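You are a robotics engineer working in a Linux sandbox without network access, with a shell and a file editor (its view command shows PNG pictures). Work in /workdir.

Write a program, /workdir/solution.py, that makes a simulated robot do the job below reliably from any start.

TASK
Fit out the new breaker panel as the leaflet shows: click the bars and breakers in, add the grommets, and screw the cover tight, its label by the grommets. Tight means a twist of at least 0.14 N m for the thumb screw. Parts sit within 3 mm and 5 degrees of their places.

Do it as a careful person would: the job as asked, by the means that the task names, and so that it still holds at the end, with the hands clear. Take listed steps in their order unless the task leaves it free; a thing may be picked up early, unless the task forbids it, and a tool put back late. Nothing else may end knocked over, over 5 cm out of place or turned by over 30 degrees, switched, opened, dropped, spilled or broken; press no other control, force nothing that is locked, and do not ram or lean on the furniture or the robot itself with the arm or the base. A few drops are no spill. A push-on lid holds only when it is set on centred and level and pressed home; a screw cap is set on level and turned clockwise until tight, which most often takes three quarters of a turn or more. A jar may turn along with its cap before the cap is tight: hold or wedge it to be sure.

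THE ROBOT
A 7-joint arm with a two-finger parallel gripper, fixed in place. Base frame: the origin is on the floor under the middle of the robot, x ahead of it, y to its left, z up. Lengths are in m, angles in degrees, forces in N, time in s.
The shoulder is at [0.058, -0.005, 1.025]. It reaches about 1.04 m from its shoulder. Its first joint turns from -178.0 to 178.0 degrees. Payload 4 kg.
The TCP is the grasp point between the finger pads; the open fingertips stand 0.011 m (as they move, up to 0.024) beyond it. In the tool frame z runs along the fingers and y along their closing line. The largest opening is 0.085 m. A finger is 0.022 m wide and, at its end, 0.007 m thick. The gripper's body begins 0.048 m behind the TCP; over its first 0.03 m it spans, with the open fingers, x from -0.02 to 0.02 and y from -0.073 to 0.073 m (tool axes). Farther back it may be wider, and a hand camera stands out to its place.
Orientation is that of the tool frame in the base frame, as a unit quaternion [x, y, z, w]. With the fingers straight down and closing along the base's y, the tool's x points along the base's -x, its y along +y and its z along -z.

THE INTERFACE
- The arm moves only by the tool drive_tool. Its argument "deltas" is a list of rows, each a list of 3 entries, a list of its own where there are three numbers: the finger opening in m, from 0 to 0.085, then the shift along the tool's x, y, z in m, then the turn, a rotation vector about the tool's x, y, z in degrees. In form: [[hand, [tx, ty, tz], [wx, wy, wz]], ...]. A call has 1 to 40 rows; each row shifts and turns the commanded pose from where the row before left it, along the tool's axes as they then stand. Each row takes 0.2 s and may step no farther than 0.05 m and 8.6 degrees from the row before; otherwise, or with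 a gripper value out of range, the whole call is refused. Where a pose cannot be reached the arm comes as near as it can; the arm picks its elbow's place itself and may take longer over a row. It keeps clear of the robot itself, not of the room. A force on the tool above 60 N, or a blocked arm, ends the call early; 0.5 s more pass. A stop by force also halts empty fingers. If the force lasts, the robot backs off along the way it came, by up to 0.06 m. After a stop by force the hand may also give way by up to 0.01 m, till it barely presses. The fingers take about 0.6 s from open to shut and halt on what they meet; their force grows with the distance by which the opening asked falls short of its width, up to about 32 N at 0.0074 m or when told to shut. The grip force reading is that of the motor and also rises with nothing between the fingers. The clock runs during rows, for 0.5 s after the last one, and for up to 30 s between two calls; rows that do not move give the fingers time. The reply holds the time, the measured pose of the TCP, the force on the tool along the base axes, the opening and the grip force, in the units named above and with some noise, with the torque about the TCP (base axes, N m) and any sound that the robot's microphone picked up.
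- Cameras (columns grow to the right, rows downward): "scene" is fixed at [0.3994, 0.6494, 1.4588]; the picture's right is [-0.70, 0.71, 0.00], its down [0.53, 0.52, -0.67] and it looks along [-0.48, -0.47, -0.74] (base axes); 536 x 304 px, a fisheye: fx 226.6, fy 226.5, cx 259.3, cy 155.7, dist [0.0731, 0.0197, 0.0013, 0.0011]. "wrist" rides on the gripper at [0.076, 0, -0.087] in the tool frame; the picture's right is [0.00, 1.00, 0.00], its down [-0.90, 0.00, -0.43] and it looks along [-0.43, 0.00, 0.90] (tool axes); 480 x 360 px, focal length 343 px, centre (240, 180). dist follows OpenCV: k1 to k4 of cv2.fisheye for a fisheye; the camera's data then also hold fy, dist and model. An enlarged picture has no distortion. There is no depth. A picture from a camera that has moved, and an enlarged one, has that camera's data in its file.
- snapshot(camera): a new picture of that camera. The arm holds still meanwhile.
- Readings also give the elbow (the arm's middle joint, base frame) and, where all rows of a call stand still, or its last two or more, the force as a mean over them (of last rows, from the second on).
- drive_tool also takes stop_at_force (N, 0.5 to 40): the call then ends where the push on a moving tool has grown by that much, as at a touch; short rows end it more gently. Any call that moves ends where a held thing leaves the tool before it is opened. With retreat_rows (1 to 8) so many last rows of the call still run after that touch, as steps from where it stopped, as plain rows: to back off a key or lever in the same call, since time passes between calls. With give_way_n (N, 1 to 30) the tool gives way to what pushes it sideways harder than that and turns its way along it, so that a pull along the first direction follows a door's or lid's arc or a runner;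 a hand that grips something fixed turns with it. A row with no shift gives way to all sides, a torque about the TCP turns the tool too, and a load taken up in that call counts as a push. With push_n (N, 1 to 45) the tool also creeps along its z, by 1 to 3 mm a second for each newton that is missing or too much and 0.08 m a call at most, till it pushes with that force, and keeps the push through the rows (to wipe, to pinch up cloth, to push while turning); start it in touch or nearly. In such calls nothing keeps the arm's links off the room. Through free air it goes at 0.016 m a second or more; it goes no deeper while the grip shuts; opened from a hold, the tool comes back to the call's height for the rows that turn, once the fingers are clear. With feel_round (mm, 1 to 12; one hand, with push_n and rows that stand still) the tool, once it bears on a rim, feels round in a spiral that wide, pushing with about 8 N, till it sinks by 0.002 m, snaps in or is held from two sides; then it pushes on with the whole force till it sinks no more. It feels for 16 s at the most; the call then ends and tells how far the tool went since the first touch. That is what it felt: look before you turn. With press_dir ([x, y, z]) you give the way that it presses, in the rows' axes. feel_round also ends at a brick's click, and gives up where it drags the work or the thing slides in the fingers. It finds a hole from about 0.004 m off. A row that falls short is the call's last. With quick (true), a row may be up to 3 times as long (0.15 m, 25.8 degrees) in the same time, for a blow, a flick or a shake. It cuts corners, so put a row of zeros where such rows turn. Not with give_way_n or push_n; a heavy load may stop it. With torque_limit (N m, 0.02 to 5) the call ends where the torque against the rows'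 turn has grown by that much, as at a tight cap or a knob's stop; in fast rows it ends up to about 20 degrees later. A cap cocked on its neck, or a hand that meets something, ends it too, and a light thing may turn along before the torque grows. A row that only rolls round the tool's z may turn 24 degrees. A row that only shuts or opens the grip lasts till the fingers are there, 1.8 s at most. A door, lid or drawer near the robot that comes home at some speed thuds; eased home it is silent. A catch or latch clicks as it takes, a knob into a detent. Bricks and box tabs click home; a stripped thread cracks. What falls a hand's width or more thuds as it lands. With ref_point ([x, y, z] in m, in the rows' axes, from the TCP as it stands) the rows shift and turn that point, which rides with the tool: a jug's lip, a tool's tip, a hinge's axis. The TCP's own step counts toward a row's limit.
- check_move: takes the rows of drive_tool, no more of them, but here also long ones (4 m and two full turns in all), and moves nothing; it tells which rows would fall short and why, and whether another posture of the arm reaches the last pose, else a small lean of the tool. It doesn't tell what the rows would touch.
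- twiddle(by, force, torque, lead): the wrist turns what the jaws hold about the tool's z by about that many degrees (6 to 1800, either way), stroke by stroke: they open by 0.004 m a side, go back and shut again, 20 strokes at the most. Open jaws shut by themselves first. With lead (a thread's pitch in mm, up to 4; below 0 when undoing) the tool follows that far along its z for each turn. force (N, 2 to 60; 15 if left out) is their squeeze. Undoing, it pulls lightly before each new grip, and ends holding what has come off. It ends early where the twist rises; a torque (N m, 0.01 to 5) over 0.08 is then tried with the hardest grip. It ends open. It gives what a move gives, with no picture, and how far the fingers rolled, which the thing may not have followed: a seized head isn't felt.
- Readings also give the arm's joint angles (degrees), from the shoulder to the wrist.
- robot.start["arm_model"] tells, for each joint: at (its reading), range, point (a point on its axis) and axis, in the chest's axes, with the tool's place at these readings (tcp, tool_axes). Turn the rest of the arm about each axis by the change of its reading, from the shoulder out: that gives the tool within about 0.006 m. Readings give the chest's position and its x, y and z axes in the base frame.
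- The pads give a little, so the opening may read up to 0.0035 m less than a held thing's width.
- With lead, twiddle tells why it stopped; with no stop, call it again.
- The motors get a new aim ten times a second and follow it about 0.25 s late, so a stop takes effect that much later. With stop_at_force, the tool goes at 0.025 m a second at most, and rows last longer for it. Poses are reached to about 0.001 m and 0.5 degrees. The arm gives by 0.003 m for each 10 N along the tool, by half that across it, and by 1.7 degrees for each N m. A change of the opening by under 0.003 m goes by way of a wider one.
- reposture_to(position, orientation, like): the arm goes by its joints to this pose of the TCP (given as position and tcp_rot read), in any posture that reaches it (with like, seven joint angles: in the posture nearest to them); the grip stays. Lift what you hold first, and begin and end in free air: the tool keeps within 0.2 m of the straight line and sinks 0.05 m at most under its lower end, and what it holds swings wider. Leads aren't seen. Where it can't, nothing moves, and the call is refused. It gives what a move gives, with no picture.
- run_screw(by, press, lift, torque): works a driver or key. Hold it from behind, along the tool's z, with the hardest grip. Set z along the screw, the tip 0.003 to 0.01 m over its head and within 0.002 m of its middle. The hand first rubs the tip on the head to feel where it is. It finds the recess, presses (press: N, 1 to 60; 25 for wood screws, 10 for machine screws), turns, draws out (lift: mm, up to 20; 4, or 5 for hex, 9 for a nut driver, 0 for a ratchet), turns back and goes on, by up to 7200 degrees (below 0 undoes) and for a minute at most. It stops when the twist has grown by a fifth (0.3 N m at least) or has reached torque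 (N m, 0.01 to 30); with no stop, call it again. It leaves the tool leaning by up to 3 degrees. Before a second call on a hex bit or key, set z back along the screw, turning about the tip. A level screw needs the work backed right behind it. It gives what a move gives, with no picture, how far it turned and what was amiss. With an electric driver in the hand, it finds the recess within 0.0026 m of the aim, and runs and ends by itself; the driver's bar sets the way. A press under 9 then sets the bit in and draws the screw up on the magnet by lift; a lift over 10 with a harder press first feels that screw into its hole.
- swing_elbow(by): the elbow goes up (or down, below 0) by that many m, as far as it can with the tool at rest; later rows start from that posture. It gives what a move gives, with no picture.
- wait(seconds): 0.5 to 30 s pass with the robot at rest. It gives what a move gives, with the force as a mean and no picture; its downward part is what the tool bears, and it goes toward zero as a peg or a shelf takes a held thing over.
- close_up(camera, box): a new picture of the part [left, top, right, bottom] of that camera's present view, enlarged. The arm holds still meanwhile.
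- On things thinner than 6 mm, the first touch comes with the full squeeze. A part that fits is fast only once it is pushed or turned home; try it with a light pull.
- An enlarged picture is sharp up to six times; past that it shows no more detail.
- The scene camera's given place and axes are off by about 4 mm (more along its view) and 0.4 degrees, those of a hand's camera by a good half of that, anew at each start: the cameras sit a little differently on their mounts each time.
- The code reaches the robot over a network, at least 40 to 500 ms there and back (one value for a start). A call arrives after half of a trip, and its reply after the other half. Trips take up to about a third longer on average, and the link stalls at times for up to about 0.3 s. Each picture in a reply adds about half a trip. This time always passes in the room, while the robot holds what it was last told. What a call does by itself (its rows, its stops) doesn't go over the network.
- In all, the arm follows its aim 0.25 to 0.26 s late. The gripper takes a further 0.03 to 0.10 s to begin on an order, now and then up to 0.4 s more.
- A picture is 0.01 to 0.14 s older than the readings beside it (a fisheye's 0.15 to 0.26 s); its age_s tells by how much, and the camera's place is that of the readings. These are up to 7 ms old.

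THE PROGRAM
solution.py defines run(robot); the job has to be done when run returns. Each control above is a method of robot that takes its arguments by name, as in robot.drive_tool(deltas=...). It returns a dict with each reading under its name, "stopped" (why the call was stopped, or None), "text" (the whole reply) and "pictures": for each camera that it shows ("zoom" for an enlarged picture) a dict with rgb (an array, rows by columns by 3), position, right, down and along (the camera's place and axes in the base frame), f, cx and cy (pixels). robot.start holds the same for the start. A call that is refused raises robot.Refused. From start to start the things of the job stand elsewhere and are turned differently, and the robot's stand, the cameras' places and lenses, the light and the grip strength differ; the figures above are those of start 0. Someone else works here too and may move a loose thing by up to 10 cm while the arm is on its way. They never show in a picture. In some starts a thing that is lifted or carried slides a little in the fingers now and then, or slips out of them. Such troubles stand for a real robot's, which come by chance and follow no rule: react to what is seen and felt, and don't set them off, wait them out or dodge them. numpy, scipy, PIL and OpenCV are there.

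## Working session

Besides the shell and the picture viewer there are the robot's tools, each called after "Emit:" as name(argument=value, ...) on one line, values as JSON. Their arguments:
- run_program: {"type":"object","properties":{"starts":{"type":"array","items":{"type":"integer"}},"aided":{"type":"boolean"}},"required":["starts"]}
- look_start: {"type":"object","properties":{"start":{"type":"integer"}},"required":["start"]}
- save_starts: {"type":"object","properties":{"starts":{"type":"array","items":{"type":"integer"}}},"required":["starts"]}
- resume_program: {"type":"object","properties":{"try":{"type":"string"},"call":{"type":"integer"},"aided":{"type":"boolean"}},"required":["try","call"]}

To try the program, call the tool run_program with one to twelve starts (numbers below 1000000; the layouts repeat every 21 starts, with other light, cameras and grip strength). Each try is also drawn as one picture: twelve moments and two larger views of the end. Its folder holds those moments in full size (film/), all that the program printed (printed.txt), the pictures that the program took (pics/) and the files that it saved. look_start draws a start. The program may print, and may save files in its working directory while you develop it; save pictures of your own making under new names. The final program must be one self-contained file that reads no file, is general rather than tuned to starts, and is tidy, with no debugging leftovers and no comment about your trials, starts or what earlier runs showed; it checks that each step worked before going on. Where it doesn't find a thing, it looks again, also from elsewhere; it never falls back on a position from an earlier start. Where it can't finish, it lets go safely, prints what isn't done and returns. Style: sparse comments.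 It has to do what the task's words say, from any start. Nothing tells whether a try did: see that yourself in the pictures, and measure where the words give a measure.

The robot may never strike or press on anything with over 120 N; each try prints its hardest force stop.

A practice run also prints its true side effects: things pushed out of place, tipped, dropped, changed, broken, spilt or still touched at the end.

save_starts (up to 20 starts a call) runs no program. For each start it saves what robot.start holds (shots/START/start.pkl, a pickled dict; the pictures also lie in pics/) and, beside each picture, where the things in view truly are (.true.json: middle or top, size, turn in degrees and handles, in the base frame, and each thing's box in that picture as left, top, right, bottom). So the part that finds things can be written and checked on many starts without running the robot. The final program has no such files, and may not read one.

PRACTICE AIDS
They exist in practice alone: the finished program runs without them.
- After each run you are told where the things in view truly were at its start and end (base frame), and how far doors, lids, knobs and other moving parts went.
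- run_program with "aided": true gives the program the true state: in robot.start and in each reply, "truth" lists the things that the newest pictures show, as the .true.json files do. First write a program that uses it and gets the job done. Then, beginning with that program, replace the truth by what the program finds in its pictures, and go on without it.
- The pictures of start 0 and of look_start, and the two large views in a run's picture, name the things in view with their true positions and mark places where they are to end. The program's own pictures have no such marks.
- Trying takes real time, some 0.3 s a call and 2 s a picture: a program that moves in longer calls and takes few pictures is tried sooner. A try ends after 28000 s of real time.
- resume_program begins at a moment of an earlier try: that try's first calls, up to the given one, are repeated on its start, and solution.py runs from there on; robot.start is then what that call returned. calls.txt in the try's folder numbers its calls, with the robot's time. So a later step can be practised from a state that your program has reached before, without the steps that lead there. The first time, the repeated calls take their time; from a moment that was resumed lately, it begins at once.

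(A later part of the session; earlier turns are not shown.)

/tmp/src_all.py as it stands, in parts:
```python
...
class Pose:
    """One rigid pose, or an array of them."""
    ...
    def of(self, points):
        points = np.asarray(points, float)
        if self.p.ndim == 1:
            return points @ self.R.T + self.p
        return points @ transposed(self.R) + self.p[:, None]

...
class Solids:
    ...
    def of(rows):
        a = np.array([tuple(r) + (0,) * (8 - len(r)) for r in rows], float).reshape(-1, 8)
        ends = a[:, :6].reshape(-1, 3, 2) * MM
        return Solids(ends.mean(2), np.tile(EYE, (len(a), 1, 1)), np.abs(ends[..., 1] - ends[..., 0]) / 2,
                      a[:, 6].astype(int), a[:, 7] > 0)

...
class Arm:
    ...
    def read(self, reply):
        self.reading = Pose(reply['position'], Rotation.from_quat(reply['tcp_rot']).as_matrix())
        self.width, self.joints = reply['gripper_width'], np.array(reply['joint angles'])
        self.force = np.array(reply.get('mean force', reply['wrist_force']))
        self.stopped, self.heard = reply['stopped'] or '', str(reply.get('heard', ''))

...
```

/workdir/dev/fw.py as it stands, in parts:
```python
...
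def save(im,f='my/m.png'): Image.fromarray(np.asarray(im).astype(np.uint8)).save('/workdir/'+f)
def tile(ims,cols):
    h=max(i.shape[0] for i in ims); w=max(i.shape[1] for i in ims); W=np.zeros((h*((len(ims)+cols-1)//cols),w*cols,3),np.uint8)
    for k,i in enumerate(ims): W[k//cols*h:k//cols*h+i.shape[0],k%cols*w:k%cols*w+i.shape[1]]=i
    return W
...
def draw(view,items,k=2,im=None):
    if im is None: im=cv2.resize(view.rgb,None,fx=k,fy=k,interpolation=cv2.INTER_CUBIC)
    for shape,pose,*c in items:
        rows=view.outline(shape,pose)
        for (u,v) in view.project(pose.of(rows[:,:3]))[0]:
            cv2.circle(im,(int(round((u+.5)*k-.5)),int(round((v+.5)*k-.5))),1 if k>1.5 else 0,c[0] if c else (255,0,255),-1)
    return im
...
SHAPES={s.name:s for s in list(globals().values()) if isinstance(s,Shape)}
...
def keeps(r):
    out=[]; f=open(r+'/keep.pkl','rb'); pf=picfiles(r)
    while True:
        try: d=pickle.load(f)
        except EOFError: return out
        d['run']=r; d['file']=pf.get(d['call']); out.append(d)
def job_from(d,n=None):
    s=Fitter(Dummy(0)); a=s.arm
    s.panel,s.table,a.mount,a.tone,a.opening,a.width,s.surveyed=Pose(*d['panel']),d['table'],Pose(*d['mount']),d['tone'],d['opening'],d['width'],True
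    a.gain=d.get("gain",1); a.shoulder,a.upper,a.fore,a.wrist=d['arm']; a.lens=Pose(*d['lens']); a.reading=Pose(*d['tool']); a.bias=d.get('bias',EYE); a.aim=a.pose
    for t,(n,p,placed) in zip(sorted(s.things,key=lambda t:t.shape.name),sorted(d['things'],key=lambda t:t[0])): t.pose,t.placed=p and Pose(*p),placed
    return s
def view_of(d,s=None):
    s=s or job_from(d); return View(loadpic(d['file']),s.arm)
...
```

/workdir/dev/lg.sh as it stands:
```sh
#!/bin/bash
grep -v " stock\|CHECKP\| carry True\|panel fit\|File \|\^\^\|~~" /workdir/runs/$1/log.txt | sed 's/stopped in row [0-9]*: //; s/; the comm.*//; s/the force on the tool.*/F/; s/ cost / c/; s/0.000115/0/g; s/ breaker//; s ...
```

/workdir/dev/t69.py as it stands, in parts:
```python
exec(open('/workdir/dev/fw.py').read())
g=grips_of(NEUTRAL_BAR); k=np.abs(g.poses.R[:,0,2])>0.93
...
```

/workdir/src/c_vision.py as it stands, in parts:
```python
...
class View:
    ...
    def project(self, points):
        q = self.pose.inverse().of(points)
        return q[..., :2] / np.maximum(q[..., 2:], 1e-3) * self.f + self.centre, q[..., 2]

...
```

Emit:
run_program(starts=[200,201,202,203,204,205,206,207,208,209,210,211])

```text
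start 200: the program ran to its end; ended at 1811 s after 726 calls; force stops 0; side effects: none; picture: runs/025_start200/film.png
truly, at the start (base frame, m): cable grommet middle [0.676, 0.037, 0.752], turned -45.0 degrees; cable grommet middle [0.765, -0.082, 0.752], turned -166.0 degrees; panel cover middle [0.993, -0.169, 0.77], turned 68.0 degrees; neutral bar middle [0.533, 0.047, 0.748], turned 116.0 degrees; ground bar middle [0.569, 0.105, 0.748], turned -35.0 degrees; main breaker middle [0.4, 0.231, 0.775], turned 112.0 degrees; double breaker middle [0.307, 0.35, 0.775], turned 35.0 degrees; breaker middle [0.604, 0.394, 0.775], turned -63.0 degrees; breaker middle [0.558, 0.26, 0.775], turned -22.0 degrees; breaker middle [0.427, 0.355, 0.775], turned 142.0 degrees; breaker middle [0.48, 0.334, 0.775], turned -62.0 degrees; breaker middle [0.472, 0.432, 0.775], turned 81.0 degrees; breaker middle [0.564, 0.461, 0.775], turned -153.0 degrees; breaker middle [0.677, 0.322, 0.775], turned 67.0 degrees; breaker middle [0.505, 0.286, 0.775], turned -51.0 degrees; thumb screw middle [0.672, -0.095, 0.754], turned 39.0 degrees
truly, at the end (base frame, m): cable grommet middle [0.648, 0.125, 0.794], turned -45.0 degrees; cable grommet middle [0.762, 0.012, 0.794], turned -45.0 degrees; cable grommet middle [0.704, 0.069, 0.794], turned 135.0 degrees; panel cover middle [0.77, 0.135, 0.818], turned -45.0 degrees; main breaker middle [0.703, 0.202, 0.789], turned -45.0 degrees; double breaker middle [0.73, 0.175, 0.789], turned -45.0 degrees; breaker middle [0.751, 0.155, 0.789], turned -45.0 degrees; breaker middle [0.764, 0.141, 0.789], turned -45.0 degrees; breaker middle [0.831, 0.074, 0.789], turned -44.0 degrees; breaker middle [0.791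, 0.115, 0.789], turned -45.0 degrees; breaker middle [0.804, 0.101, 0.789], turned -45.0 degrees; breaker middle [0.845, 0.061, 0.789], turned -44.0 degrees; breaker middle [0.777, 0.128, 0.789], turned -45.0 degrees; breaker middle [0.818, 0.088, 0.789], turned -45.0 degrees; thumb screw middle [0.817, -0.027, 0.815], turned 26.0 degrees; thumb screw middle [0.609, 0.181, 0.815], turned -88.0 degrees
Stopped: a thumb screw is nowhere to be found.
Not done: thumb screw not fitted, thumb screw not known to be tight, thumb screw not known to be tight, thumb screw not known to be tight.

start 201: the program ran to its end; ended at 1658 s after 715 calls; force stops 0; side effects: none; picture: runs/025_start201/film.png
truly, at the start (base frame, m): cable grommet middle [0.591, 0.024, 0.752], turned -135.0 degrees; cable grommet middle [0.661, 0.015, 0.752], turned -63.0 degrees; cable grommet middle [0.608, -0.006, 0.752], turned 33.0 degrees; panel cover middle [0.896, -0.129, 0.764], turned -80.0 degrees; neutral bar middle [0.418, 0.12, 0.748], turned -74.0 degrees; ground bar middle [0.535, 0.132, 0.748], turned -35.0 degrees; main breaker middle [0.344, 0.234, 0.775], turned -174.0 degrees; double breaker middle [0.244, 0.386, 0.775], turned -118.0 degrees; breaker middle [0.584, 0.446, 0.775], turned -40.0 degrees; breaker middle [0.458, 0.259, 0.775], turned -30.0 degrees; breaker middle [0.354, 0.462, 0.775], turned 87.0 degrees; breaker middle [0.401, 0.424, 0.775], turned -45.0 degrees; breaker middle [0.496, 0.619, 0.775], turned -137.0 degrees; breaker middle [0.486, 0.498, 0.775], turned -119.0 degrees; breaker middle [0.498, 0.392, 0.775], turned 167.0 degrees; breaker middle [0.417, 0.339, 0.775], turned -16.0 degrees
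truly, at the end (base frame, m): cable grommet middle [0.542, 0.161, 0.794], turned -45.0 degrees; cable grommet middle [0.598, 0.104, 0.794], turned -45.0 degrees; cable grommet middle [0.655, 0.047, 0.794], turned -45.0 degrees; panel cover middle [0.665, 0.169, 0.818], turned -45.0 degrees; main breaker middle [0.597, 0.237, 0.789], turned -45.0 degrees; double breaker middle [0.624, 0.21, 0.789], turned -45.0 degrees; breaker middle [0.644, 0.19, 0.789], turned -45.0 degrees; breaker middle [0.658, 0.177, 0.789], turned -45.0 degrees; breaker middle [0.725, 0.11, 0.789], turned -45.0 degrees; breaker middle [0.685, 0.15, 0.789], turned -45.0 degrees; breaker middle [0.698, 0.136, 0.789], turned -45.0 degrees; breaker middle [0.739, 0.096, 0.789], turned -45.0 degrees; breaker middle [0.671, 0.163, 0.789], turned -45.0 degrees; breaker middle [0.712, 0.123, 0.789], turned -45.0 degrees; thumb screw middle [0.503, 0.216, 0.81], turned -148.0 degrees; thumb screw middle [0.711, 0.008, 0.81], turned -72.0 degrees
The panel is fitted out and its cover is tight.

start 202: the program ran to its end; ended at 1172 s after 519 calls; force stops 0; side effects: none; picture: runs/025_start202/film.png
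truly, at the start (base frame, m): cable grommet middle [0.605, 0.075, 0.752], turned 92.0 degrees; cable grommet middle [0.685, -0.11, 0.752], turned -155.0 degrees; panel cover middle [0.951, -0.082, 0.77], turned 42.0 degrees; neutral bar middle [0.49, 0.163, 0.748], turned 125.0 degrees; ground bar middle [0.543, 0.193, 0.748], turned -45.0 degrees; main breaker middle [0.366, 0.245, 0.775], turned -115.0 degrees; double breaker middle [0.251, 0.363, 0.775], turned -62.0 degrees; breaker middle [0.622, 0.469, 0.775], turned -23.0 degrees; breaker middle [0.5, 0.322, 0.775], turned -110.0 degrees; breaker middle [0.335, 0.44, 0.775], turned -44.0 degrees; breaker middle [0.405, 0.398, 0.775], turned -43.0 degrees; breaker middle [0.433, 0.579, 0.775], turned -173.0 degrees; breaker middle [0.546, 0.578, 0.775], turned -58.0 degrees; breaker middle [0.543, 0.407, 0.775], turned 174.0 degrees; breaker middle [0.503, 0.477, 0.775], turned -25.0 degrees; thumb screw middle [0.542, 0.052, 0.754], turned 115.0 degrees
truly, at the end (base frame, m): cable grommet middle [0.578, 0.197, 0.794], turned 135.0 degrees; cable grommet middle [0.691, 0.083, 0.794], turned -45.0 degrees; cable grommet middle [0.634, 0.139, 0.794], turned -45.0 degrees; panel cover middle [0.701, 0.205, 0.818], turned -45.0 degrees; main breaker middle [0.633, 0.272, 0.789], turned -45.0 degrees; double breaker middle [0.66, 0.246, 0.789], turned -45.0 degrees; breaker middle [0.68, 0.225, 0.789], turned -45.0 degrees; breaker middle [0.693, 0.212, 0.789], turned -45.0 degrees; breaker middle [0.76, 0.145, 0.789], turned -45.0 degrees; breaker middle [0.72, 0.185, 0.789], turned -45.0 degrees; breaker middle [0.734, 0.172, 0.789], turned -45.0 degrees; breaker middle [0.774, 0.131, 0.789], turned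 -45.0 degrees; breaker middle [0.707, 0.199, 0.789], turned -45.0 degrees; breaker middle [0.747, 0.158, 0.789], turned -45.0 degrees; thumb screw middle [0.862, 0.159, 0.815], turned 154.0 degrees; thumb screw middle [0.538, 0.251, 0.815], turned 155.0 degrees
Stopped: there is no grip for the thumb screw.
Not done: thumb screw not fitted, thumb screw not known to be tight, thumb screw not known to be tight, thumb screw not known to be tight.

start 203: the program ran to its end; ended at 1580 s after 703 calls; force stops 0; side effects: sub screw3 on the floor; picture: runs/025_start203/film.png
truly, at the start (base frame, m): cable grommet middle [0.67, 0.013, 0.752], turned -36.0 degrees; cable grommet middle [0.695, -0.037, 0.752], turned -31.0 degrees; cable grommet middle [0.801, -0.181, 0.752], turned -47.0 degrees; panel cover middle [1.017, -0.172, 0.765], turned -51.0 degrees; neutral bar middle [0.581, -0.092, 0.748], turned 134.0 degrees; ground bar middle [0.582, -0.008, 0.748], turned -28.0 degrees; main breaker middle [0.503, 0.119, 0.775], turned 137.0 degrees; double breaker middle [0.398, 0.159, 0.775], turned 7.0 degrees; breaker middle [0.623, 0.25, 0.775], turned -137.0 degrees; breaker middle [0.582, 0.162, 0.775], turned -113.0 degrees; breaker middle [0.341, 0.256, 0.775], turned -38.0 degrees; breaker middle [0.471, 0.262, 0.775], turned -51.0 degrees; breaker middle [0.507, 0.414, 0.775], turned -67.0 degrees; breaker middle [0.629, 0.392, 0.775], turned -74.0 degrees; breaker middle [0.691, 0.293, 0.775], turned 78.0 degrees; breaker middle [0.519, 0.23, 0.775], turned -31.0 degrees
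truly, at the end (base frame, m): cable grommet middle [0.648, 0.054, 0.794], turned -45.0 degrees; cable grommet middle [0.705, -0.003, 0.794], turned -45.0 degrees; cable grommet middle [0.762, -0.058, 0.794], turned -44.0 degrees; panel cover middle [0.83, -0.13, 0.791], turned 140.0 degrees; neutral bar middle [0.817, 0.11, 0.78], turned 135.0 degrees; ground bar middle [0.725, 0.018, 0.78], turned -45.0 degrees; main breaker middle [0.704, 0.131, 0.789], turned -45.0 degrees; double breaker middle [0.73, 0.104, 0.789], turned -45.0 degrees; breaker middle [0.751, 0.084, 0.789], turned -45.0 degrees; breaker middle [0.764, 0.071, 0.789], turned -45.0 degrees; breaker middle [0.831, 0.004, 0.789], turned -45.0 degrees; breaker middle [0.791, 0.044, 0.789], turned -45.0 degrees; breaker middle [0.804, 0.03, 0.789], turned -45.0 degrees; breaker middle [0.845, -0.01, 0.789], turned -45.0 degrees; breaker middle [0.777, 0.057, 0.789], turned -45.0 degrees; breaker middle [0.818, 0.017, 0.789], turned -45.0 degrees
Stopped: the cover could not be fitted.
Not done: grommet not fitted, cover not fitted, thumb screw not fitted, thumb screw not fitted, thumb screw not fitted, thumb screw not fitted.

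start 204: the program ran to its end; ended at 1446 s after 773 calls; force stops 0; side effects: none; picture: runs/025_start204/film.png
truly, at the start (base frame, m): cable grommet middle [0.615, -0.023, 0.752], turned 112.0 degrees; cable grommet middle [0.688, -0.041, 0.752], turned -94.0 degrees; cable grommet middle [0.764, -0.099, 0.752], turned -169.0 degrees; panel cover middle [0.916, -0.166, 0.77], turned 45.0 degrees; neutral bar middle [0.452, 0.055, 0.748], turned 131.0 degrees; ground bar middle [0.558, 0.074, 0.748], turned -29.0 degrees; main breaker middle [0.414, 0.172, 0.775], turned 36.0 degrees; double breaker middle [0.332, 0.387, 0.775], turned -34.0 degrees; breaker middle [0.566, 0.293, 0.775], turned -113.0 degrees; breaker middle [0.509, 0.174, 0.775], turned -46.0 degrees; breaker middle [0.388, 0.31, 0.775], turned -44.0 degrees; breaker middle [0.466, 0.31, 0.775], turned -40.0 degrees; breaker middle [0.543, 0.503, 0.775], turned -71.0 degrees; breaker middle [0.545, 0.403, 0.775], turned 96.0 degrees; breaker middle [0.682, 0.33, 0.775], turned 97.0 degrees; breaker middle [0.492, 0.256, 0.775], turned -47.0 degrees
truly, at the end (base frame, m): cable grommet middle [0.612, 0.09, 0.794], turned 135.0 degrees; cable grommet middle [0.67, 0.034, 0.794], turned 135.0 degrees; cable grommet middle [0.726, -0.023, 0.794], turned 136.0 degrees; panel cover middle [0.735, 0.1, 0.818], turned -45.0 degrees; main breaker middle [0.668, 0.166, 0.789], turned -45.0 degrees; double breaker middle [0.695, 0.14, 0.789], turned -45.0 degrees; breaker middle [0.715, 0.119, 0.789], turned -45.0 degrees; breaker middle [0.729, 0.106, 0.789], turned -45.0 degrees; breaker middle [0.796, 0.039, 0.789], turned -45.0 degrees; breaker middle [0.756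, 0.079, 0.789], turned -45.0 degrees; breaker middle [0.769, 0.066, 0.789], turned -45.0 degrees; breaker middle [0.809, 0.025, 0.789], turned -45.0 degrees; breaker middle [0.742, 0.093, 0.789], turned -45.0 degrees; breaker middle [0.782, 0.052, 0.789], turned -45.0 degrees; thumb screw middle [0.573, 0.145, 0.81], turned 135.0 degrees; thumb screw middle [0.689, 0.261, 0.81], turned 61.0 degrees
The panel is fitted out and its cover is tight.

start 205: the program ran to its end; ended at 1491 s after 753 calls; force stops 0; side effects: none; picture: runs/025_start205/film.png
truly, at the start (base frame, m): cable grommet middle [0.566, 0.078, 0.752], turned -55.0 degrees; cable grommet middle [0.531, 0.123, 0.752], turned 9.0 degrees; cable grommet middle [0.633, 0.013, 0.752], turned -139.0 degrees; panel cover middle [0.831, -0.031, 0.77], turned 51.0 degrees; neutral bar middle [0.36, 0.132, 0.748], turned 122.0 degrees; ground bar middle [0.434, 0.183, 0.748], turned 168.0 degrees; main breaker middle [0.338, 0.273, 0.775], turned -34.0 degrees; double breaker middle [0.206, 0.38, 0.775], turned 34.0 degrees; breaker middle [0.535, 0.58, 0.775], turned 79.0 degrees; breaker middle [0.455, 0.352, 0.775], turned -148.0 degrees; breaker middle [0.2, 0.522, 0.775], turned -122.0 degrees; breaker middle [0.27, 0.487, 0.775], turned 147.0 degrees; breaker middle [0.444, 0.555, 0.775], turned -179.0 degrees; breaker middle [0.453, 0.463, 0.775], turned -31.0 degrees; breaker middle [0.542, 0.448, 0.775], turned -58.0 degrees; breaker middle [0.338, 0.366, 0.775], turned -38.0 degrees
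truly, at the end (base frame, m): cable grommet middle [0.563, 0.139, 0.794], turned -45.0 degrees; cable grommet middle [0.62, 0.083, 0.794], turned -45.0 degrees; panel cover middle [0.63, 0.205, 0.818], turned -45.0 degrees; main breaker middle [0.562, 0.272, 0.789], turned -45.0 degrees; double breaker middle [0.589, 0.246, 0.789], turned -45.0 degrees; breaker middle [0.609, 0.225, 0.789], turned -45.0 degrees; breaker middle [0.623, 0.212, 0.789], turned -45.0 degrees; breaker middle [0.69, 0.145, 0.789], turned -45.0 degrees; breaker middle [0.663, 0.172, 0.789], turned -45.0 degrees; breaker middle [0.649, 0.185, 0.789], turned -45.0 degrees; breaker middle [0.676, 0.158, 0.789], turned -45.0 degrees; breaker middle [0.636, 0.199, 0.789], turned -45.0 degrees; breaker middle [0.703, 0.131, 0.789], turned -45.0 degrees; thumb screw middle [0.467, 0.251, 0.81], turned -145.0 degrees; thumb screw middle [0.583, 0.367, 0.81], turned 131.0 degrees; thumb screw middle [0.675, 0.043, 0.81], turned -47.0 degrees
The panel is fitted out and its cover is tight.

start 206: the program ran to its end; ended at 2274 s after 1080 calls; force stops 0; side effects: none; picture: runs/025_start206/film.png
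truly, at the start (base frame, m): cable grommet middle [0.604, 0.101, 0.752], turned -43.0 degrees; cable grommet middle [0.672, 0.057, 0.752], turned -37.0 degrees; cable grommet middle [0.805, 0.039, 0.752], turned -155.0 degrees; panel cover middle [0.88, -0.06, 0.77], turned 45.0 degrees; neutral bar middle [0.418, 0.175, 0.748], turned 171.0 degrees; ground bar middle [0.529, 0.18, 0.748], turned 125.0 degrees; main breaker middle [0.351, 0.274, 0.775], turned -13.0 degrees; double breaker middle [0.288, 0.367, 0.775], turned -158.0 degrees; breaker middle [0.606, 0.439, 0.775], turned 134.0 degrees; breaker middle [0.505, 0.336, 0.775], turned -44.0 degrees; breaker middle [0.361, 0.458, 0.775], turned -93.0 degrees; breaker middle [0.402, 0.389, 0.775], turned -53.0 degrees; breaker middle [0.426, 0.593, 0.775], turned -14.0 degrees; breaker middle [0.623, 0.525, 0.775], turned -58.0 degrees; breaker middle [0.619, 0.383, 0.775], turned -50.0 degrees; breaker middle [0.496, 0.415, 0.775], turned 144.0 degrees
truly, at the end (base frame, m): cable grommet middle [0.577, 0.196, 0.794], turned -45.0 degrees; cable grommet middle [0.634, 0.14, 0.794], turned -45.0 degrees; cable grommet middle [0.691, 0.083, 0.794], turned 135.0 degrees; panel cover middle [0.7, 0.204, 0.818], turned -45.0 degrees; main breaker middle [0.633, 0.272, 0.789], turned -45.0 degrees; double breaker middle [0.66, 0.246, 0.789], turned -45.0 degrees; breaker middle [0.68, 0.225, 0.789], turned -45.0 degrees; breaker middle [0.693, 0.212, 0.789], turned -45.0 degrees; breaker middle [0.76, 0.145, 0.789], turned -45.0 degrees; breaker middle [0.72, 0.185, 0.789], turned -45.0 degrees; breaker middle [0.734, 0.172, 0.789], turned -45.0 degrees; breaker middle [0.774, 0.131, 0.789], turned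 -45.0 degrees; breaker middle [0.707, 0.199, 0.789], turned -45.0 degrees; breaker middle [0.747, 0.158, 0.789], turned -45.0 degrees; thumb screw middle [0.538, 0.251, 0.81], turned -46.0 degrees; thumb screw middle [0.746, 0.043, 0.81], turned -63.0 degrees
The panel is fitted out and its cover is tight.

start 207: the program ran to its end; ended at 1413 s after 746 calls; force stops 0; side effects: none; picture: runs/025_start207/film.png
truly, at the start (base frame, m): cable grommet middle [0.633, -0.042, 0.752], turned 132.0 degrees; cable grommet middle [0.592, 0.045, 0.752], turned 7.0 degrees; cable grommet middle [0.671, -0.067, 0.752], turned -165.0 degrees; panel cover middle [0.845, -0.095, 0.77], turned 45.0 degrees; neutral bar middle [0.422, 0.125, 0.748], turned -51.0 degrees; ground bar middle [0.486, 0.148, 0.748], turned -39.0 degrees; main breaker middle [0.278, 0.254, 0.775], turned -166.0 degrees; double breaker middle [0.234, 0.378, 0.775], turned 127.0 degrees; breaker middle [0.508, 0.33, 0.775], turned -41.0 degrees; breaker middle [0.497, 0.254, 0.775], turned 147.0 degrees; breaker middle [0.344, 0.421, 0.775], turned -19.0 degrees; breaker middle [0.347, 0.208, 0.775], turned 144.0 degrees; breaker middle [0.48, 0.586, 0.775], turned 169.0 degrees; breaker middle [0.506, 0.506, 0.775], turned -73.0 degrees; breaker middle [0.595, 0.384, 0.775], turned 98.0 degrees; breaker middle [0.409, 0.288, 0.775], turned -44.0 degrees
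truly, at the end (base frame, m): cable grommet middle [0.599, 0.104, 0.794], turned 135.0 degrees; cable grommet middle [0.543, 0.161, 0.794], turned -45.0 degrees; cable grommet middle [0.655, 0.047, 0.794], turned 135.0 degrees; panel cover middle [0.665, 0.17, 0.818], turned -45.0 degrees; main breaker middle [0.598, 0.237, 0.789], turned -45.0 degrees; double breaker middle [0.624, 0.21, 0.789], turned -45.0 degrees; breaker middle [0.645, 0.19, 0.789], turned -45.0 degrees; breaker middle [0.658, 0.176, 0.789], turned -45.0 degrees; breaker middle [0.725, 0.109, 0.789], turned -45.0 degrees; breaker middle [0.685, 0.15, 0.789], turned -45.0 degrees; breaker middle [0.698, 0.136, 0.789], turned -45.0 degrees; breaker middle [0.739, 0.096, 0.789], turned -45.0 degrees; breaker middle [0.671, 0.163, 0.789], turned -45.0 degrees; breaker middle [0.712, 0.123, 0.789], turned -45.0 degrees; thumb screw middle [0.503, 0.216, 0.81], turned -125.0 degrees; thumb screw middle [0.619, 0.332, 0.81], turned 145.0 degrees
The panel is fitted out and its cover is tight.

start 208: the program ran to its end; ended at 1674 s after 840 calls; force stops 0; side effects: none; picture: runs/025_start208/film.png
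truly, at the start (base frame, m): cable grommet middle [0.666, -0.017, 0.752], turned 49.0 degrees; cable grommet middle [0.7, -0.079, 0.752], turned 28.0 degrees; cable grommet middle [0.85, -0.081, 0.752], turned 148.0 degrees; panel cover middle [0.946, -0.227, 0.77], turned -143.0 degrees; neutral bar middle [0.558, -0.069, 0.748], turned -44.0 degrees; ground bar middle [0.537, 0.064, 0.748], turned -47.0 degrees; main breaker middle [0.386, 0.207, 0.775], turned -46.0 degrees; double breaker middle [0.342, 0.294, 0.775], turned 177.0 degrees; breaker middle [0.578, 0.336, 0.775], turned -42.0 degrees; breaker middle [0.521, 0.172, 0.775], turned 53.0 degrees; breaker middle [0.486, 0.464, 0.775], turned -34.0 degrees; breaker middle [0.486, 0.327, 0.775], turned -57.0 degrees; breaker middle [0.468, 0.378, 0.775], turned -50.0 degrees; breaker middle [0.668, 0.485, 0.775], turned -117.0 degrees; breaker middle [0.685, 0.318, 0.775], turned -100.0 degrees; breaker middle [0.436, 0.185, 0.775], turned -46.0 degrees
truly, at the end (base frame, m): cable grommet middle [0.613, 0.09, 0.794], turned 135.0 degrees; cable grommet middle [0.67, 0.034, 0.794], turned -45.0 degrees; cable grommet middle [0.726, -0.024, 0.794], turned 135.0 degrees; panel cover middle [0.736, 0.099, 0.818], turned -45.0 degrees; main breaker middle [0.668, 0.166, 0.789], turned -45.0 degrees; double breaker middle [0.695, 0.14, 0.789], turned -45.0 degrees; breaker middle [0.715, 0.119, 0.789], turned -45.0 degrees; breaker middle [0.729, 0.106, 0.789], turned -45.0 degrees; breaker middle [0.796, 0.039, 0.789], turned -45.0 degrees; breaker middle [0.756, 0.079, 0.789], turned -45.0 degrees; breaker middle [0.769, 0.066, 0.789], turned -45.0 degrees; breaker middle [0.809, 0.025, 0.789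], turned -45.0 degrees; breaker middle [0.742, 0.093, 0.789], turned -45.0 degrees; breaker middle [0.782, 0.052, 0.789], turned -45.0 degrees; thumb screw middle [0.573, 0.145, 0.81], turned -45.0 degrees; thumb screw middle [0.689, 0.261, 0.81], turned -38.0 degrees
The panel is fitted out and its cover is tight.

start 209: the program ran to its end; ended at 1368 s after 723 calls; force stops 0; side effects: none; picture: runs/025_start209/film.png
truly, at the start (base frame, m): cable grommet middle [0.365, -0.428, 0.752], turned 171.0 degrees; cable grommet middle [0.372, -0.374, 0.752], turned -96.0 degrees; cable grommet middle [0.327, -0.462, 0.752], turned -2.0 degrees; panel cover middle [0.455, -0.752, 0.77], turned -16.0 degrees; neutral bar middle [0.294, -0.296, 0.748], turned -90.0 degrees; ground bar middle [0.381, -0.238, 0.748], turned -154.0 degrees; main breaker middle [0.287, -0.152, 0.775], turned -114.0 degrees; double breaker middle [0.282, -0.009, 0.775], turned 159.0 degrees; breaker middle [0.566, -0.133, 0.775], turned 109.0 degrees; breaker middle [0.428, -0.155, 0.775], turned -73.0 degrees; breaker middle [0.372, 0.004, 0.775], turned -177.0 degrees; breaker middle [0.433, 0.023, 0.775], turned 156.0 degrees; breaker middle [0.669, -0.021, 0.775], turned -114.0 degrees; breaker middle [0.522, -0.05, 0.775], turned 135.0 degrees; breaker middle [0.592, -0.234, 0.775], turned -149.0 degrees; breaker middle [0.407, -0.093, 0.775], turned -81.0 degrees
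truly, at the end (base frame, m): panel cover middle [0.49, -0.4, 0.818], turned -90.0 degrees; main breaker middle [0.49, -0.305, 0.789], turned -90.0 degrees; double breaker middle [0.49, -0.343, 0.789], turned -90.0 degrees; breaker middle [0.49, -0.372, 0.789], turned -90.0 degrees; breaker middle [0.49, -0.391, 0.789], turned -90.0 degrees; breaker middle [0.49, -0.486, 0.789], turned -90.0 degrees; breaker middle [0.49, -0.448, 0.789], turned -90.0 degrees; breaker middle [0.49, -0.429, 0.789], turned -90.0 degrees; breaker middle [0.49, -0.505, 0.789], turned -90.0 degrees; breaker middle [0.49, -0.41, 0.789], turned -90.0 degrees; breaker middle [0.49, -0.467, 0.789], turned -90.0 degrees; thumb screw middle [0.408, -0.253, 0.81], turned -11.0 degrees; thumb screw middle [0.572, -0.253, 0.81], turned 104.0 degrees; thumb screw middle [0.408, -0.547, 0.81], turned -106.0 degrees; thumb screw middle [0.572, -0.547, 0.81], turned 81.0 degrees
The panel is fitted out and its cover is tight.

start 210: the program ran to its end; ended at 1187 s after 556 calls; force stops 0; side effects: none; picture: runs/025_start210/film.png
truly, at the start (base frame, m): cable grommet middle [0.657, -0.045, 0.752], turned 147.0 degrees; cable grommet middle [0.73, -0.139, 0.752], turned 180.0 degrees; cable grommet middle [0.806, -0.178, 0.752], turned -140.0 degrees; panel cover middle [0.982, -0.23, 0.77], turned -118.0 degrees; neutral bar middle [0.528, -0.009, 0.748], turned 95.0 degrees; ground bar middle [0.563, 0.06, 0.748], turned -45.0 degrees; main breaker middle [0.421, 0.118, 0.775], turned -71.0 degrees; double breaker middle [0.326, 0.278, 0.775], turned -108.0 degrees; breaker middle [0.628, 0.377, 0.775], turned -51.0 degrees; breaker middle [0.549, 0.161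, 0.775], turned 39.0 degrees; breaker middle [0.448, 0.326, 0.775], turned -156.0 degrees; breaker middle [0.414, 0.228, 0.775], turned 152.0 degrees; breaker middle [0.574, 0.485, 0.775], turned -97.0 degrees; breaker middle [0.593, 0.405, 0.775], turned 134.0 degrees; breaker middle [0.693, 0.263, 0.775], turned -173.0 degrees; breaker middle [0.566, 0.253, 0.775], turned 17.0 degrees
truly, at the end (base frame, m): cable grommet middle [0.648, 0.054, 0.794], turned 135.0 degrees; cable grommet middle [0.705, -0.002, 0.794], turned 135.0 degrees; cable grommet middle [0.761, -0.058, 0.794], turned 135.0 degrees; panel cover middle [0.77, 0.064, 0.818], turned -45.0 degrees; main breaker middle [0.704, 0.131, 0.789], turned -45.0 degrees; double breaker middle [0.73, 0.104, 0.789], turned -45.0 degrees; breaker middle [0.751, 0.084, 0.789], turned -45.0 degrees; breaker middle [0.764, 0.071, 0.789], turned -45.0 degrees; breaker middle [0.831, 0.004, 0.789], turned -45.0 degrees; breaker middle [0.791, 0.044, 0.789], turned -45.0 degrees; breaker middle [0.804, 0.03, 0.789], turned -45.0 degrees; breaker middle [0.845, -0.01, 0.789], turned -45.0 degrees; breaker middle [0.777, 0.057, 0.789], turned -45.0 degrees; breaker middle [0.818, 0.017, 0.789], turned -45.0 degrees; thumb screw middle [0.609, 0.11, 0.815], turned 55.0 degrees; thumb screw middle [0.817, -0.098, 0.815], turned -131.0 degrees
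Stopped: there is no grip for the thumb screw.
Not done: thumb screw not fitted, thumb screw not known to be tight, thumb screw not known to be tight, thumb screw not known to be tight.

start 211: the program ran to its end; ended at 2598 s after 1175 calls; force stops 0; side effects: none; picture: runs/025_start211/film.png
truly, at the start (base frame, m): cable grommet middle [0.404, -0.424, 0.752], turned 68.0 degrees; cable grommet middle [0.428, -0.525, 0.752], turned -112.0 degrees; cable grommet middle [0.424, -0.575, 0.752], turned -76.0 degrees; panel cover middle [0.508, -0.831, 0.764], turned -123.0 degrees; neutral bar middle [0.329, -0.377, 0.748], turned -87.0 degrees; ground bar middle [0.389, -0.299, 0.748], turned -102.0 degrees; main breaker middle [0.353, -0.183, 0.775], turned -92.0 degrees; double breaker middle [0.338, -0.006, 0.775], turned 171.0 degrees; breaker middle [0.71, -0.24, 0.775], turned 119.0 degrees; breaker middle [0.475, -0.225, 0.775], turned -88.0 degrees; breaker middle [0.521, 0.044, 0.775], turned -164.0 degrees; breaker middle [0.529, -0.053, 0.775], turned -129.0 degrees; breaker middle [0.703, -0.104, 0.775], turned -45.0 degrees; breaker middle [0.555, -0.12, 0.775], turned -99.0 degrees; breaker middle [0.603, -0.179, 0.775], turned -73.0 degrees; breaker middle [0.473, -0.179, 0.775], turned -83.0 degrees
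truly, at the end (base frame, m): cable grommet middle [0.447, -0.37, 0.794], turned -90.0 degrees; cable grommet middle [0.446, -0.53, 0.794], turned 90.0 degrees; cable grommet middle [0.446, -0.451, 0.794], turned -90.0 degrees; panel cover middle [0.54, -0.451, 0.818], turned -90.0 degrees; main breaker middle [0.54, -0.355, 0.789], turned -90.0 degrees; double breaker middle [0.54, -0.393, 0.789], turned -90.0 degrees; breaker middle [0.54, -0.422, 0.789], turned -90.0 degrees; breaker middle [0.54, -0.441, 0.789], turned -90.0 degrees; breaker middle [0.54, -0.536, 0.789], turned -90.0 degrees; breaker middle [0.54, -0.498, 0.789], turned -90.0 degrees; breaker middle [0.54, -0.479, 0.789], turned -90.0 degrees; breaker middle [0.54, -0.555, 0.789], turned -90.0 degrees; breaker middle [0.54, -0.46, 0.789], turned -90.0 degrees; breaker middle [0.54, -0.517, 0.789], turned -90.0 degrees; thumb screw middle [0.458, -0.303, 0.81], turned -93.0 degrees; thumb screw middle [0.458, -0.597, 0.81], turned -120.0 degrees
The panel is fitted out and its cover is tight.
```

```bash
cd /workdir/dev; for n in 200 202 210; do echo "=== $n"; ./lg.sh 025_start$n | grep -v "review" | sed -n '/FILLED 15/,$p' | grep -v "^[0-9 /]*$" | cut -c1-175 | awk 'NR<=48'; done
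```

```text
=== 200
517 1045/304 FILLED 15
517 1045/306 move thumb screw final c0.664 w 0.019 hold [-0.2 0.2 43.7] [0.183 -0.183 -0.966] lean 15 15
519 1050/306  inspect thumb screw 0.813 0.569 0.318 [-0.065 -0.067 0] 0187
524 1058/307  grip 18.7 [0.092 0.001 0.988] [-0.140 -0.040 1.010]
527 1064/307  in hand thumb screw 0.72 0.717 [0.024 -0.094 0.084] [0 0.050 0]
534 1072/307  lower [0.5 0.5 8.0] [-0.2 0 0.9]  F
535 1076/307  felt [0.537 -0.783 -0.176] [-0.4 -0.9 1.3] 
539 1080/308  verify 0.835 -0.096 0.465 [-0.006 -0.012 0.593] [0.402 0.113 0]
539 1080/308 FILLED 16
539 1080/308 move thumb screw final c1.77 w 0.019 hold [-9.2 -2.5 39.9] [0.683 0.183 -0.707] lean 45 45
541 1086/308  inspect thumb screw 0.767 0.867 0.411 [-0.340 0.082 0] -0.206
547 1094/309  grip 18.8 [-0.082 0.123 -0.265] [-0.010 -0.020 0.140]
550 1101/309  in hand thumb screw 0.674 0.822 [0.192 0.113 -0.036] [0 -0.049 0]
557 1110/309  lower [0.095 0.247 -0.303] [0 -0.1 0.5]  F
561 1114/309  verify 0.743 -0.0526 0.454 [0.2 -0.1 1.3] [0.044 0.374 0.008]
561 1114/309 FILLED 17
561 1114/310 move thumb screw final c0.489 w 0.019 hold [7.0 -7.0 41.1] [-0.183 0.183 -0.966] lean 15 15
563 1118/310  inspect thumb screw 0.763 0.941 0.362 [0.263 -0.046 0] -0.00121
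568 1126/311  grip 18.9 [0.3 -0.4 1.3] [0.090 0.070 0.150]
571 1130/311  in hand thumb screw 0.755 0.785 [-0.033 -0.126 0.131] [0 0.052 0]
578 1139/311  lower [0.289 -0.015 -0.167] [0.2 0.1 0.2]  F
582 1144/311  verify 0.717 0.291 0.407 [-0.077 -0.202 0.069] [0.374 -0.148 0]
582 1144/311 FILLED 18
582 1144/319 move thumb screw [-259.9 -115.1 16.1] c10.9 w 0.019 hold [7.8 2.1 -0.7] [-0.483 -0.129 0.866] lean 30 60
584 1157/319  inspect thumb screw 0.763 0.292 0.354 [0.579 0.755 0] -0.00605
584 1157/319  twins 0.578 0.578
589 1164/319  grip 18.9 [0.415 -0.078 0.020] [0.160 -0.150 -0.250]
592 1172/320  in hand thumb screw 0.571 0.574 [0.007 -0.009 -0.045] [0 -0.024 0]
595 1177/320  lower [-0.6 0.4 -2.5] [-0.1 0.3 0.8]  F
598 1181/321 move thumb screw final c3.35 w 0.019 hold [18.8 5.0 35.6] [-0.683 -0.183 -0.707] lean 45 45
600 1186/321  inspect thumb screw 0.83 0.617 0.316 [-3.6 2.1 0.0] -0.814
605 1193/321  grip 18.6 [0.385 -0.302 0.415] [-0.060 0.140 0.070]
608 1198/321  in hand thumb screw 0.704 0.705 [0.2 -0.0 -3.0] [0 -0.021 0]
613 1205/321  lower [0.9 0.1 2.5] [2.2 -0.4 -0.4]  F
617 1209/322  verify 0.25 -0.609 0.139 [0.1 0.0 2.2] [-0.006 0.132 0]
617 1209/322 MISHAP the thumb screw is not in its place
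622 1215/322  fixture leaflet 0.236 0.996 0.927 0.9 0.235
    hunt thumb screw [-241.6 191.0 41.5] [0.660 -0.517 0.545] [84.0 -55.8 45.3 7.6 31.0] 11.5 
    hunt thumb screw [-235.8 189.6 41.7] [0.605 -0.592 0.532] [80.3 -44.9 51.5 7.3 32.7] 10.6 
    hunt thumb screw [-229.8 194.5 38.8] [0.344 0.810 -0.475] [76.9 -64.6 43.9 5.8 37.9] 6.53 
    hunt thumb screw [-237.9 187.9 45.6] [0.707 -0.441 0.553] [79.5 -49.7 40.9 5.7 29.8] 5.82
626 1241/342  fixture leaflet 0.288 0.994 0.926 0.9 0.251
    hunt thumb screw [25.6 95.8 65.3] [-0.980 -0.199 0.015] [67.6 -46.8 53.7 3.2 27.8] -5.25 
    hunt thumb screw [43.3 97.8 55.5] [0.994 -0.069 0.087] [72.8 -28.7 60.6 3.0 12.5] 3.16 
    hunt thumb screw [46.9 108.5 59.2] [0.999 0.012 0.033] [63.9 -34.1 53.8 2.9 25.8] 0.847 
    hunt thumb screw [19.1 97.3 64.8] [-0.956 -0.236 0.173] [58.9 -41.2 48.5 2.7 40.3] -6.04
630 1275/375  fixture leaflet 0.303 0.989 0.893 0.887 0.241
    hunt thumb screw [18.2 85.1 59.1] [0.021 0.998 -0.063] [74.4 -17.9 48.9 4.5 20.2] 6.08 
=== 202
425 933/176 FILLED 15
425 933/178 move thumb screw final c0.235 w 0.019 hold [-4.3 2.5 41.3] [0 0 -1.0] lean 0 0
427 941/178  inspect thumb screw 0.741 0.519 0.242 [0.028 -0.051 0] -0.152
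431 948/178  grip 18.7 [-0.544 -0.338 -0.305] [0.3 -0.210 -0.180]
434 953/179  in hand thumb screw 0.693 0.718 [-0.133 -0.036 -0.099] [0 0.007 0]
441 964/179  lower [0.546 -0.404 0.188] [0.2 -0.5 1.1]  F
445 969/179  verify 0.745 -0.0277 0.263 [0.006 0.260 0.297] [-0.441 0.160 0]
445 969/179 FILLED 16
445 969/179 move thumb screw final c2.16 w 0.019 hold [-0.0 -11.1 42.6] [0 0.5 -0.866] lean 30 30
447 978/180  inspect thumb screw 0.904 0.939 0.441 [0.4 -1.4 -0.0] 0176
452 987/180  grip 18.9 [0.058 0.475 -0.076] [0.1 0.210 -0.230]
455 993/180  in hand thumb screw 0.738 0.91 [-0.6 -0.3 -6.0] [-0.001 0.134 0]
457 997/180  lower [0.369 0.357 -0.6] [-0.5 -0.5 0.5]  F
461 1002/180  verify 0.211 -0.597 0.00975 [0.011 0.085 0.324] [-0.112 0.016 -0.001]
461 1002/180 MISHAP the thumb screw is not in its place
466 1009/181  fixture leaflet 0.197 0.999 0.715 0.642 0.18
466 1009/181  fixture cover rest 1.38 0.744 -0.0129 0.693 0.47
    hunt thumb screw [127.0 99.9 9.1] [-1.0 0 0] [67.0 -52.3 47.0 4.6 25.0] 6.4 
    hunt thumb screw [128.9 93.5 9.0] [0.866 -0.5 0] [74.8 -51.8 50.7 4.1 15.3] 9.96 
    hunt thumb screw [125.6 93.4 9.1] [-1.0 0 0] [77.6 -56.8 54.2 4.0 14.1] 6.4 
    hunt thumb screw [109.3 -45.1 70.6] [0.977 -0.2 -0.071] [72.3 -33.6 30.2 4.0 20.2] 10.6
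470 1033/199  fixture leaflet 0.312 0.985 0.856 0.907 0.287
470 1033/199  fixture cover rest 1.07 0.747 0.267 0.57 0.425
    hunt thumb screw [235.1 271.0 8.3] [0.482 -0.754 0.446] [61.7 57.9 30.8 9.6 13.7] -30 
    hunt thumb screw [224.1 230.9 9.1] [-1.0 0 0] [71.6 -28.9 62.0 9.5 37.1] -30 
    hunt thumb screw [234.9 268.2 8.7] [0.699 -0.588 0.407] [53.1 42.7 24.3 8.0 15.3] -30 
    hunt thumb screw [235.2 270.6 8.0] [-0.883 0.178 0.435] [61.2 40.5 28.3 8.0 12.9] -30
    hunt thumb screw [230.3 332.2 19.3] [0.451 0.277 0.849] [59.3 56.0 34.3 21.1 54.0] -30 
    hunt thumb screw [225.9 339.1 14.5] [0.511 0.296 0.807] [55.7 54.7 32.7 19.6 54.0] -30 
    hunt thumb screw [226.1 333.5 9.1] [0.948 0.210 0.241] [45.5 64.0 27.5 19.0 41.9] -30 
    hunt thumb screw [226.4 334.4 9.1] [-1.0 0 0] [42.3 65.7 19.9 18.9 50.8] -30
474 1062/242 move thumb screw final c1.33 w 0.019 hold [-2.4 -4.2 41.6] [0.250 0.433 -0.866] lean 30 30
476 1086/242  inspect thumb screw 0.68 0.989 0.341 [-0.268 -0.862 0] 0.43
481 1094/242  grip 18.8 [0.192 -0.742 -0.184] [-0.180 -0.070 0.080]
484 1101/243  in hand thumb screw 0.809 0.935 [-1.0 -0.5 -6.1] [0 0.224 0]
491 1112/243  lower [0.1 0.6 1.8] [0.3 -0.3 0.3]  F
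495 1117/243  verify 0.742 0.415 0.334 [-0.0 0.1 -1.0] [-0.113 -0.019 0]
495 1117/243 FILLED 17
495 1117/245 move thumb screw final c0.243 w 0.019 hold [2.5 4.3 39.3] [0 0 -1.0] lean 0 0
497 1122/245  inspect thumb screw 0.686 0.835 0.27 [-0.053 -0.243 0] -0.192
503 1132/245  grip 18.8 [-0.5 0.6 -1.0] [-0.170 0.090 -0.290]
506 1137/245  in hand thumb screw 0.659 0.674 [0.067 0.067 -0.042] [0 -0.011 0]
513 1148/245  lower [0.031 0.109 0.362] [-0.1 -0.1 1.0]  F
517 1153/246  verify 0.797 0.121 0.308 [0.141 -0.268 0.386] [0.554 0.034 -0.001]
517 1153/246 FILLED 18
=== 210
458 974/155 FILLED 15
458 974/157 move thumb screw final c0.155 w 0.019 hold [-3.5 3.5 39.3] [0 0 -1.0] lean 0 0
460 980/157  inspect thumb screw 0.759 0.646 0.259 [-0.393 -0.412 0] 0942
465 989/157  grip 18.9 [0.2 -0.0 1.7] [0.030 -0.250 0.730]
468 994/157  in hand thumb screw 0.777 0.805 [0.002 0.511 -0.255] [0 -0.031 0]
475 1005/158  lower [-0.3 0.6 8.4] [-0.8 -0.9 -0.4]  F
476 1009/158  felt [0.373 -0.287 0.451] [-0.2 -0.9 1.6] 
480 1014/158  verify 0.771 -0.249 0.265 [0.227 0.017 -0.482] [0.052 0.353 -0.002]
480 1014/158 FILLED 16
480 1014/158 move thumb screw final c2.14 w 0.019 hold [2.5 -9.2 39.9] [-0.183 0.683 -0.707] lean 45 45
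482 1018/158  inspect thumb screw 0.717 0.897 0.375 [0.379 -0.039 0] 0.179
487 1026/158  grip 19 [-0.034 -0.491 -0.081] [0.210 0.390 -0.020]
490 1032/159  in hand thumb screw 0.783 0.929 [0.3 1.3 -8.8] [-0.001 -0.229 -0.001]
497 1044/159  lower [-1.7 0.9 -3.4] [-0.5 0.4 0.7]  F
501 1049/159  verify 0.254 -0.447 0.176 [0.021 0.039 0.410] [-0.071 0.032 0.001]
501 1049/159 MISHAP the thumb screw is not in its place
506 1056/160  fixture leaflet 0.216 0.998 0.885 0.607 0.192
    hunt thumb screw [174.5 91.2 13.6] [0 0 -1.0] [83.7 58.8 50.4 29.0 44.8] -1.26 
    hunt thumb screw [174.4 91.2 13.6] [0 0 -1.0] [82.4 61.6 45.7 28.0 44.4] -2.96 
    hunt thumb screw [174.2 91.1 13.6] [0 0 -1.0] [82.2 59.5 44.6 27.5 42.3] -0.968 
    hunt thumb screw [170.1 88.7 21.6] [0.397 0.147 -0.906] [72.7 48.2 40.7 21.3 45.6] 0.596
    hunt thumb screw [174.3 91.3 13.6] [0 0 -1.0] [84.2 61.2 47.2 33.0 49.2] -0.945 
    hunt thumb screw [174.3 91.3 13.6] [0 0 -1.0] [84.1 61.2 46.4 32.9 49.2] -0.947 
    hunt thumb screw [174.4 91.3 13.6] [0 0 -1.0] [82.9 59.8 47.2 31.4 47.6] -0.974 
    hunt thumb screw [174.3 91.4 13.6] [0 0 -1.0] [82.6 48.7 45.6 29.5 47.6] -1.75
510 1071/176 move thumb screw final c1.88 w 0.019 hold [-4.8 -8.3 39.9] [0.354 0.612 -0.707] lean 45 45
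512 1083/176  inspect thumb screw 0.741 0.861 0.334 [0.190 -0.150 0] 0.0799
518 1095/176  grip 19.1 [0.115 0.455 -0.058] [0.2 0.8 2.3]
521 1101/177  in hand thumb screw 0.738 0.748 [0.9 0.2 -5.9] [0 -0.156 0]
527 1110/177  lower [-0.4 0.4 2.8] [-0.7 0.9 -1.5]  F
528 1117/177  felt [-0.9 0.6 1.2] [-0.7 0.5 2.2] 
532 1122/177  verify 0.815 0.0659 0.416 [-0.043 0.255 -0.448] [-0.488 0.074 0.001]
532 1122/177 FILLED 17
532 1122/178 move thumb screw final c0.827 w 0.019 hold [7.0 -7.0 41.1] [-0.183 0.183 -0.966] lean 15 15
534 1127/178  inspect thumb screw 0.785 0.957 0.435 [0.239 -0.541 0] -0.321
540 1137/178  grip 18.6 [0.397 -0.545 0.272] [-0.1 0.540 0.810]
543 1142/179  in hand thumb screw 0.809 0.836 [-0.7 -1.1 -2.6] [0 0.230 0]
550 1153/179  lower [0.023 0.339 0.384] [-0.1 2.1 0.5]  F
554 1158/179  verify 0.745 0.151 0.331 [-0.023 -0.158 -0.216] [0.290 -0.096 0.001]
554 1158/179 FILLED 18
```

```bash
cd /workdir/dev; export OMP_NUM_THREADS=1; cat > t75.py <<'E'
exec(open('/workdir/dev/fw.py').read())
ims=[]
for n,calls in eval(sys.argv[1]):
    ks=keeps(f'/workdir/runs/{sys.argv[2]}_start{n}')
    for c in calls:
        d=min(ks,key=lambda d:abs(d['call']-c)); s=job_from(d); v=view_of(d,s); sh=SHAPES[d['shape']]; P=Pose(*d['pose'])
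        h=int(sys.argv[3]) if len(sys.argv)>3 else 60; k=int(np.ceil(190/h))
        u=v.project(P.of(sh.middle))[0]; im=draw(v,[(sh,P,(0,255,0))],k); x,y=(np.clip(u,h,[480-h,360-h])*k).astype(int)
        im=cv2.resize(im[y-h*k:y+h*k,x-h*k:x+h*k],(380,380)); cv2.putText(im,f"{n} {d['call']} {d['kind']}",(3,16),0,.6,(255,0,255)); ims.append(im)
save(tile(ims,5))
E
python3 t75.py "[(202,[447,455,461,476,484]),(210,[482,490,501,512,521]),(200,[584,592,600,608,617]),(202,[434,445,495,506,517])]" 025
```

```text
(no output)
```

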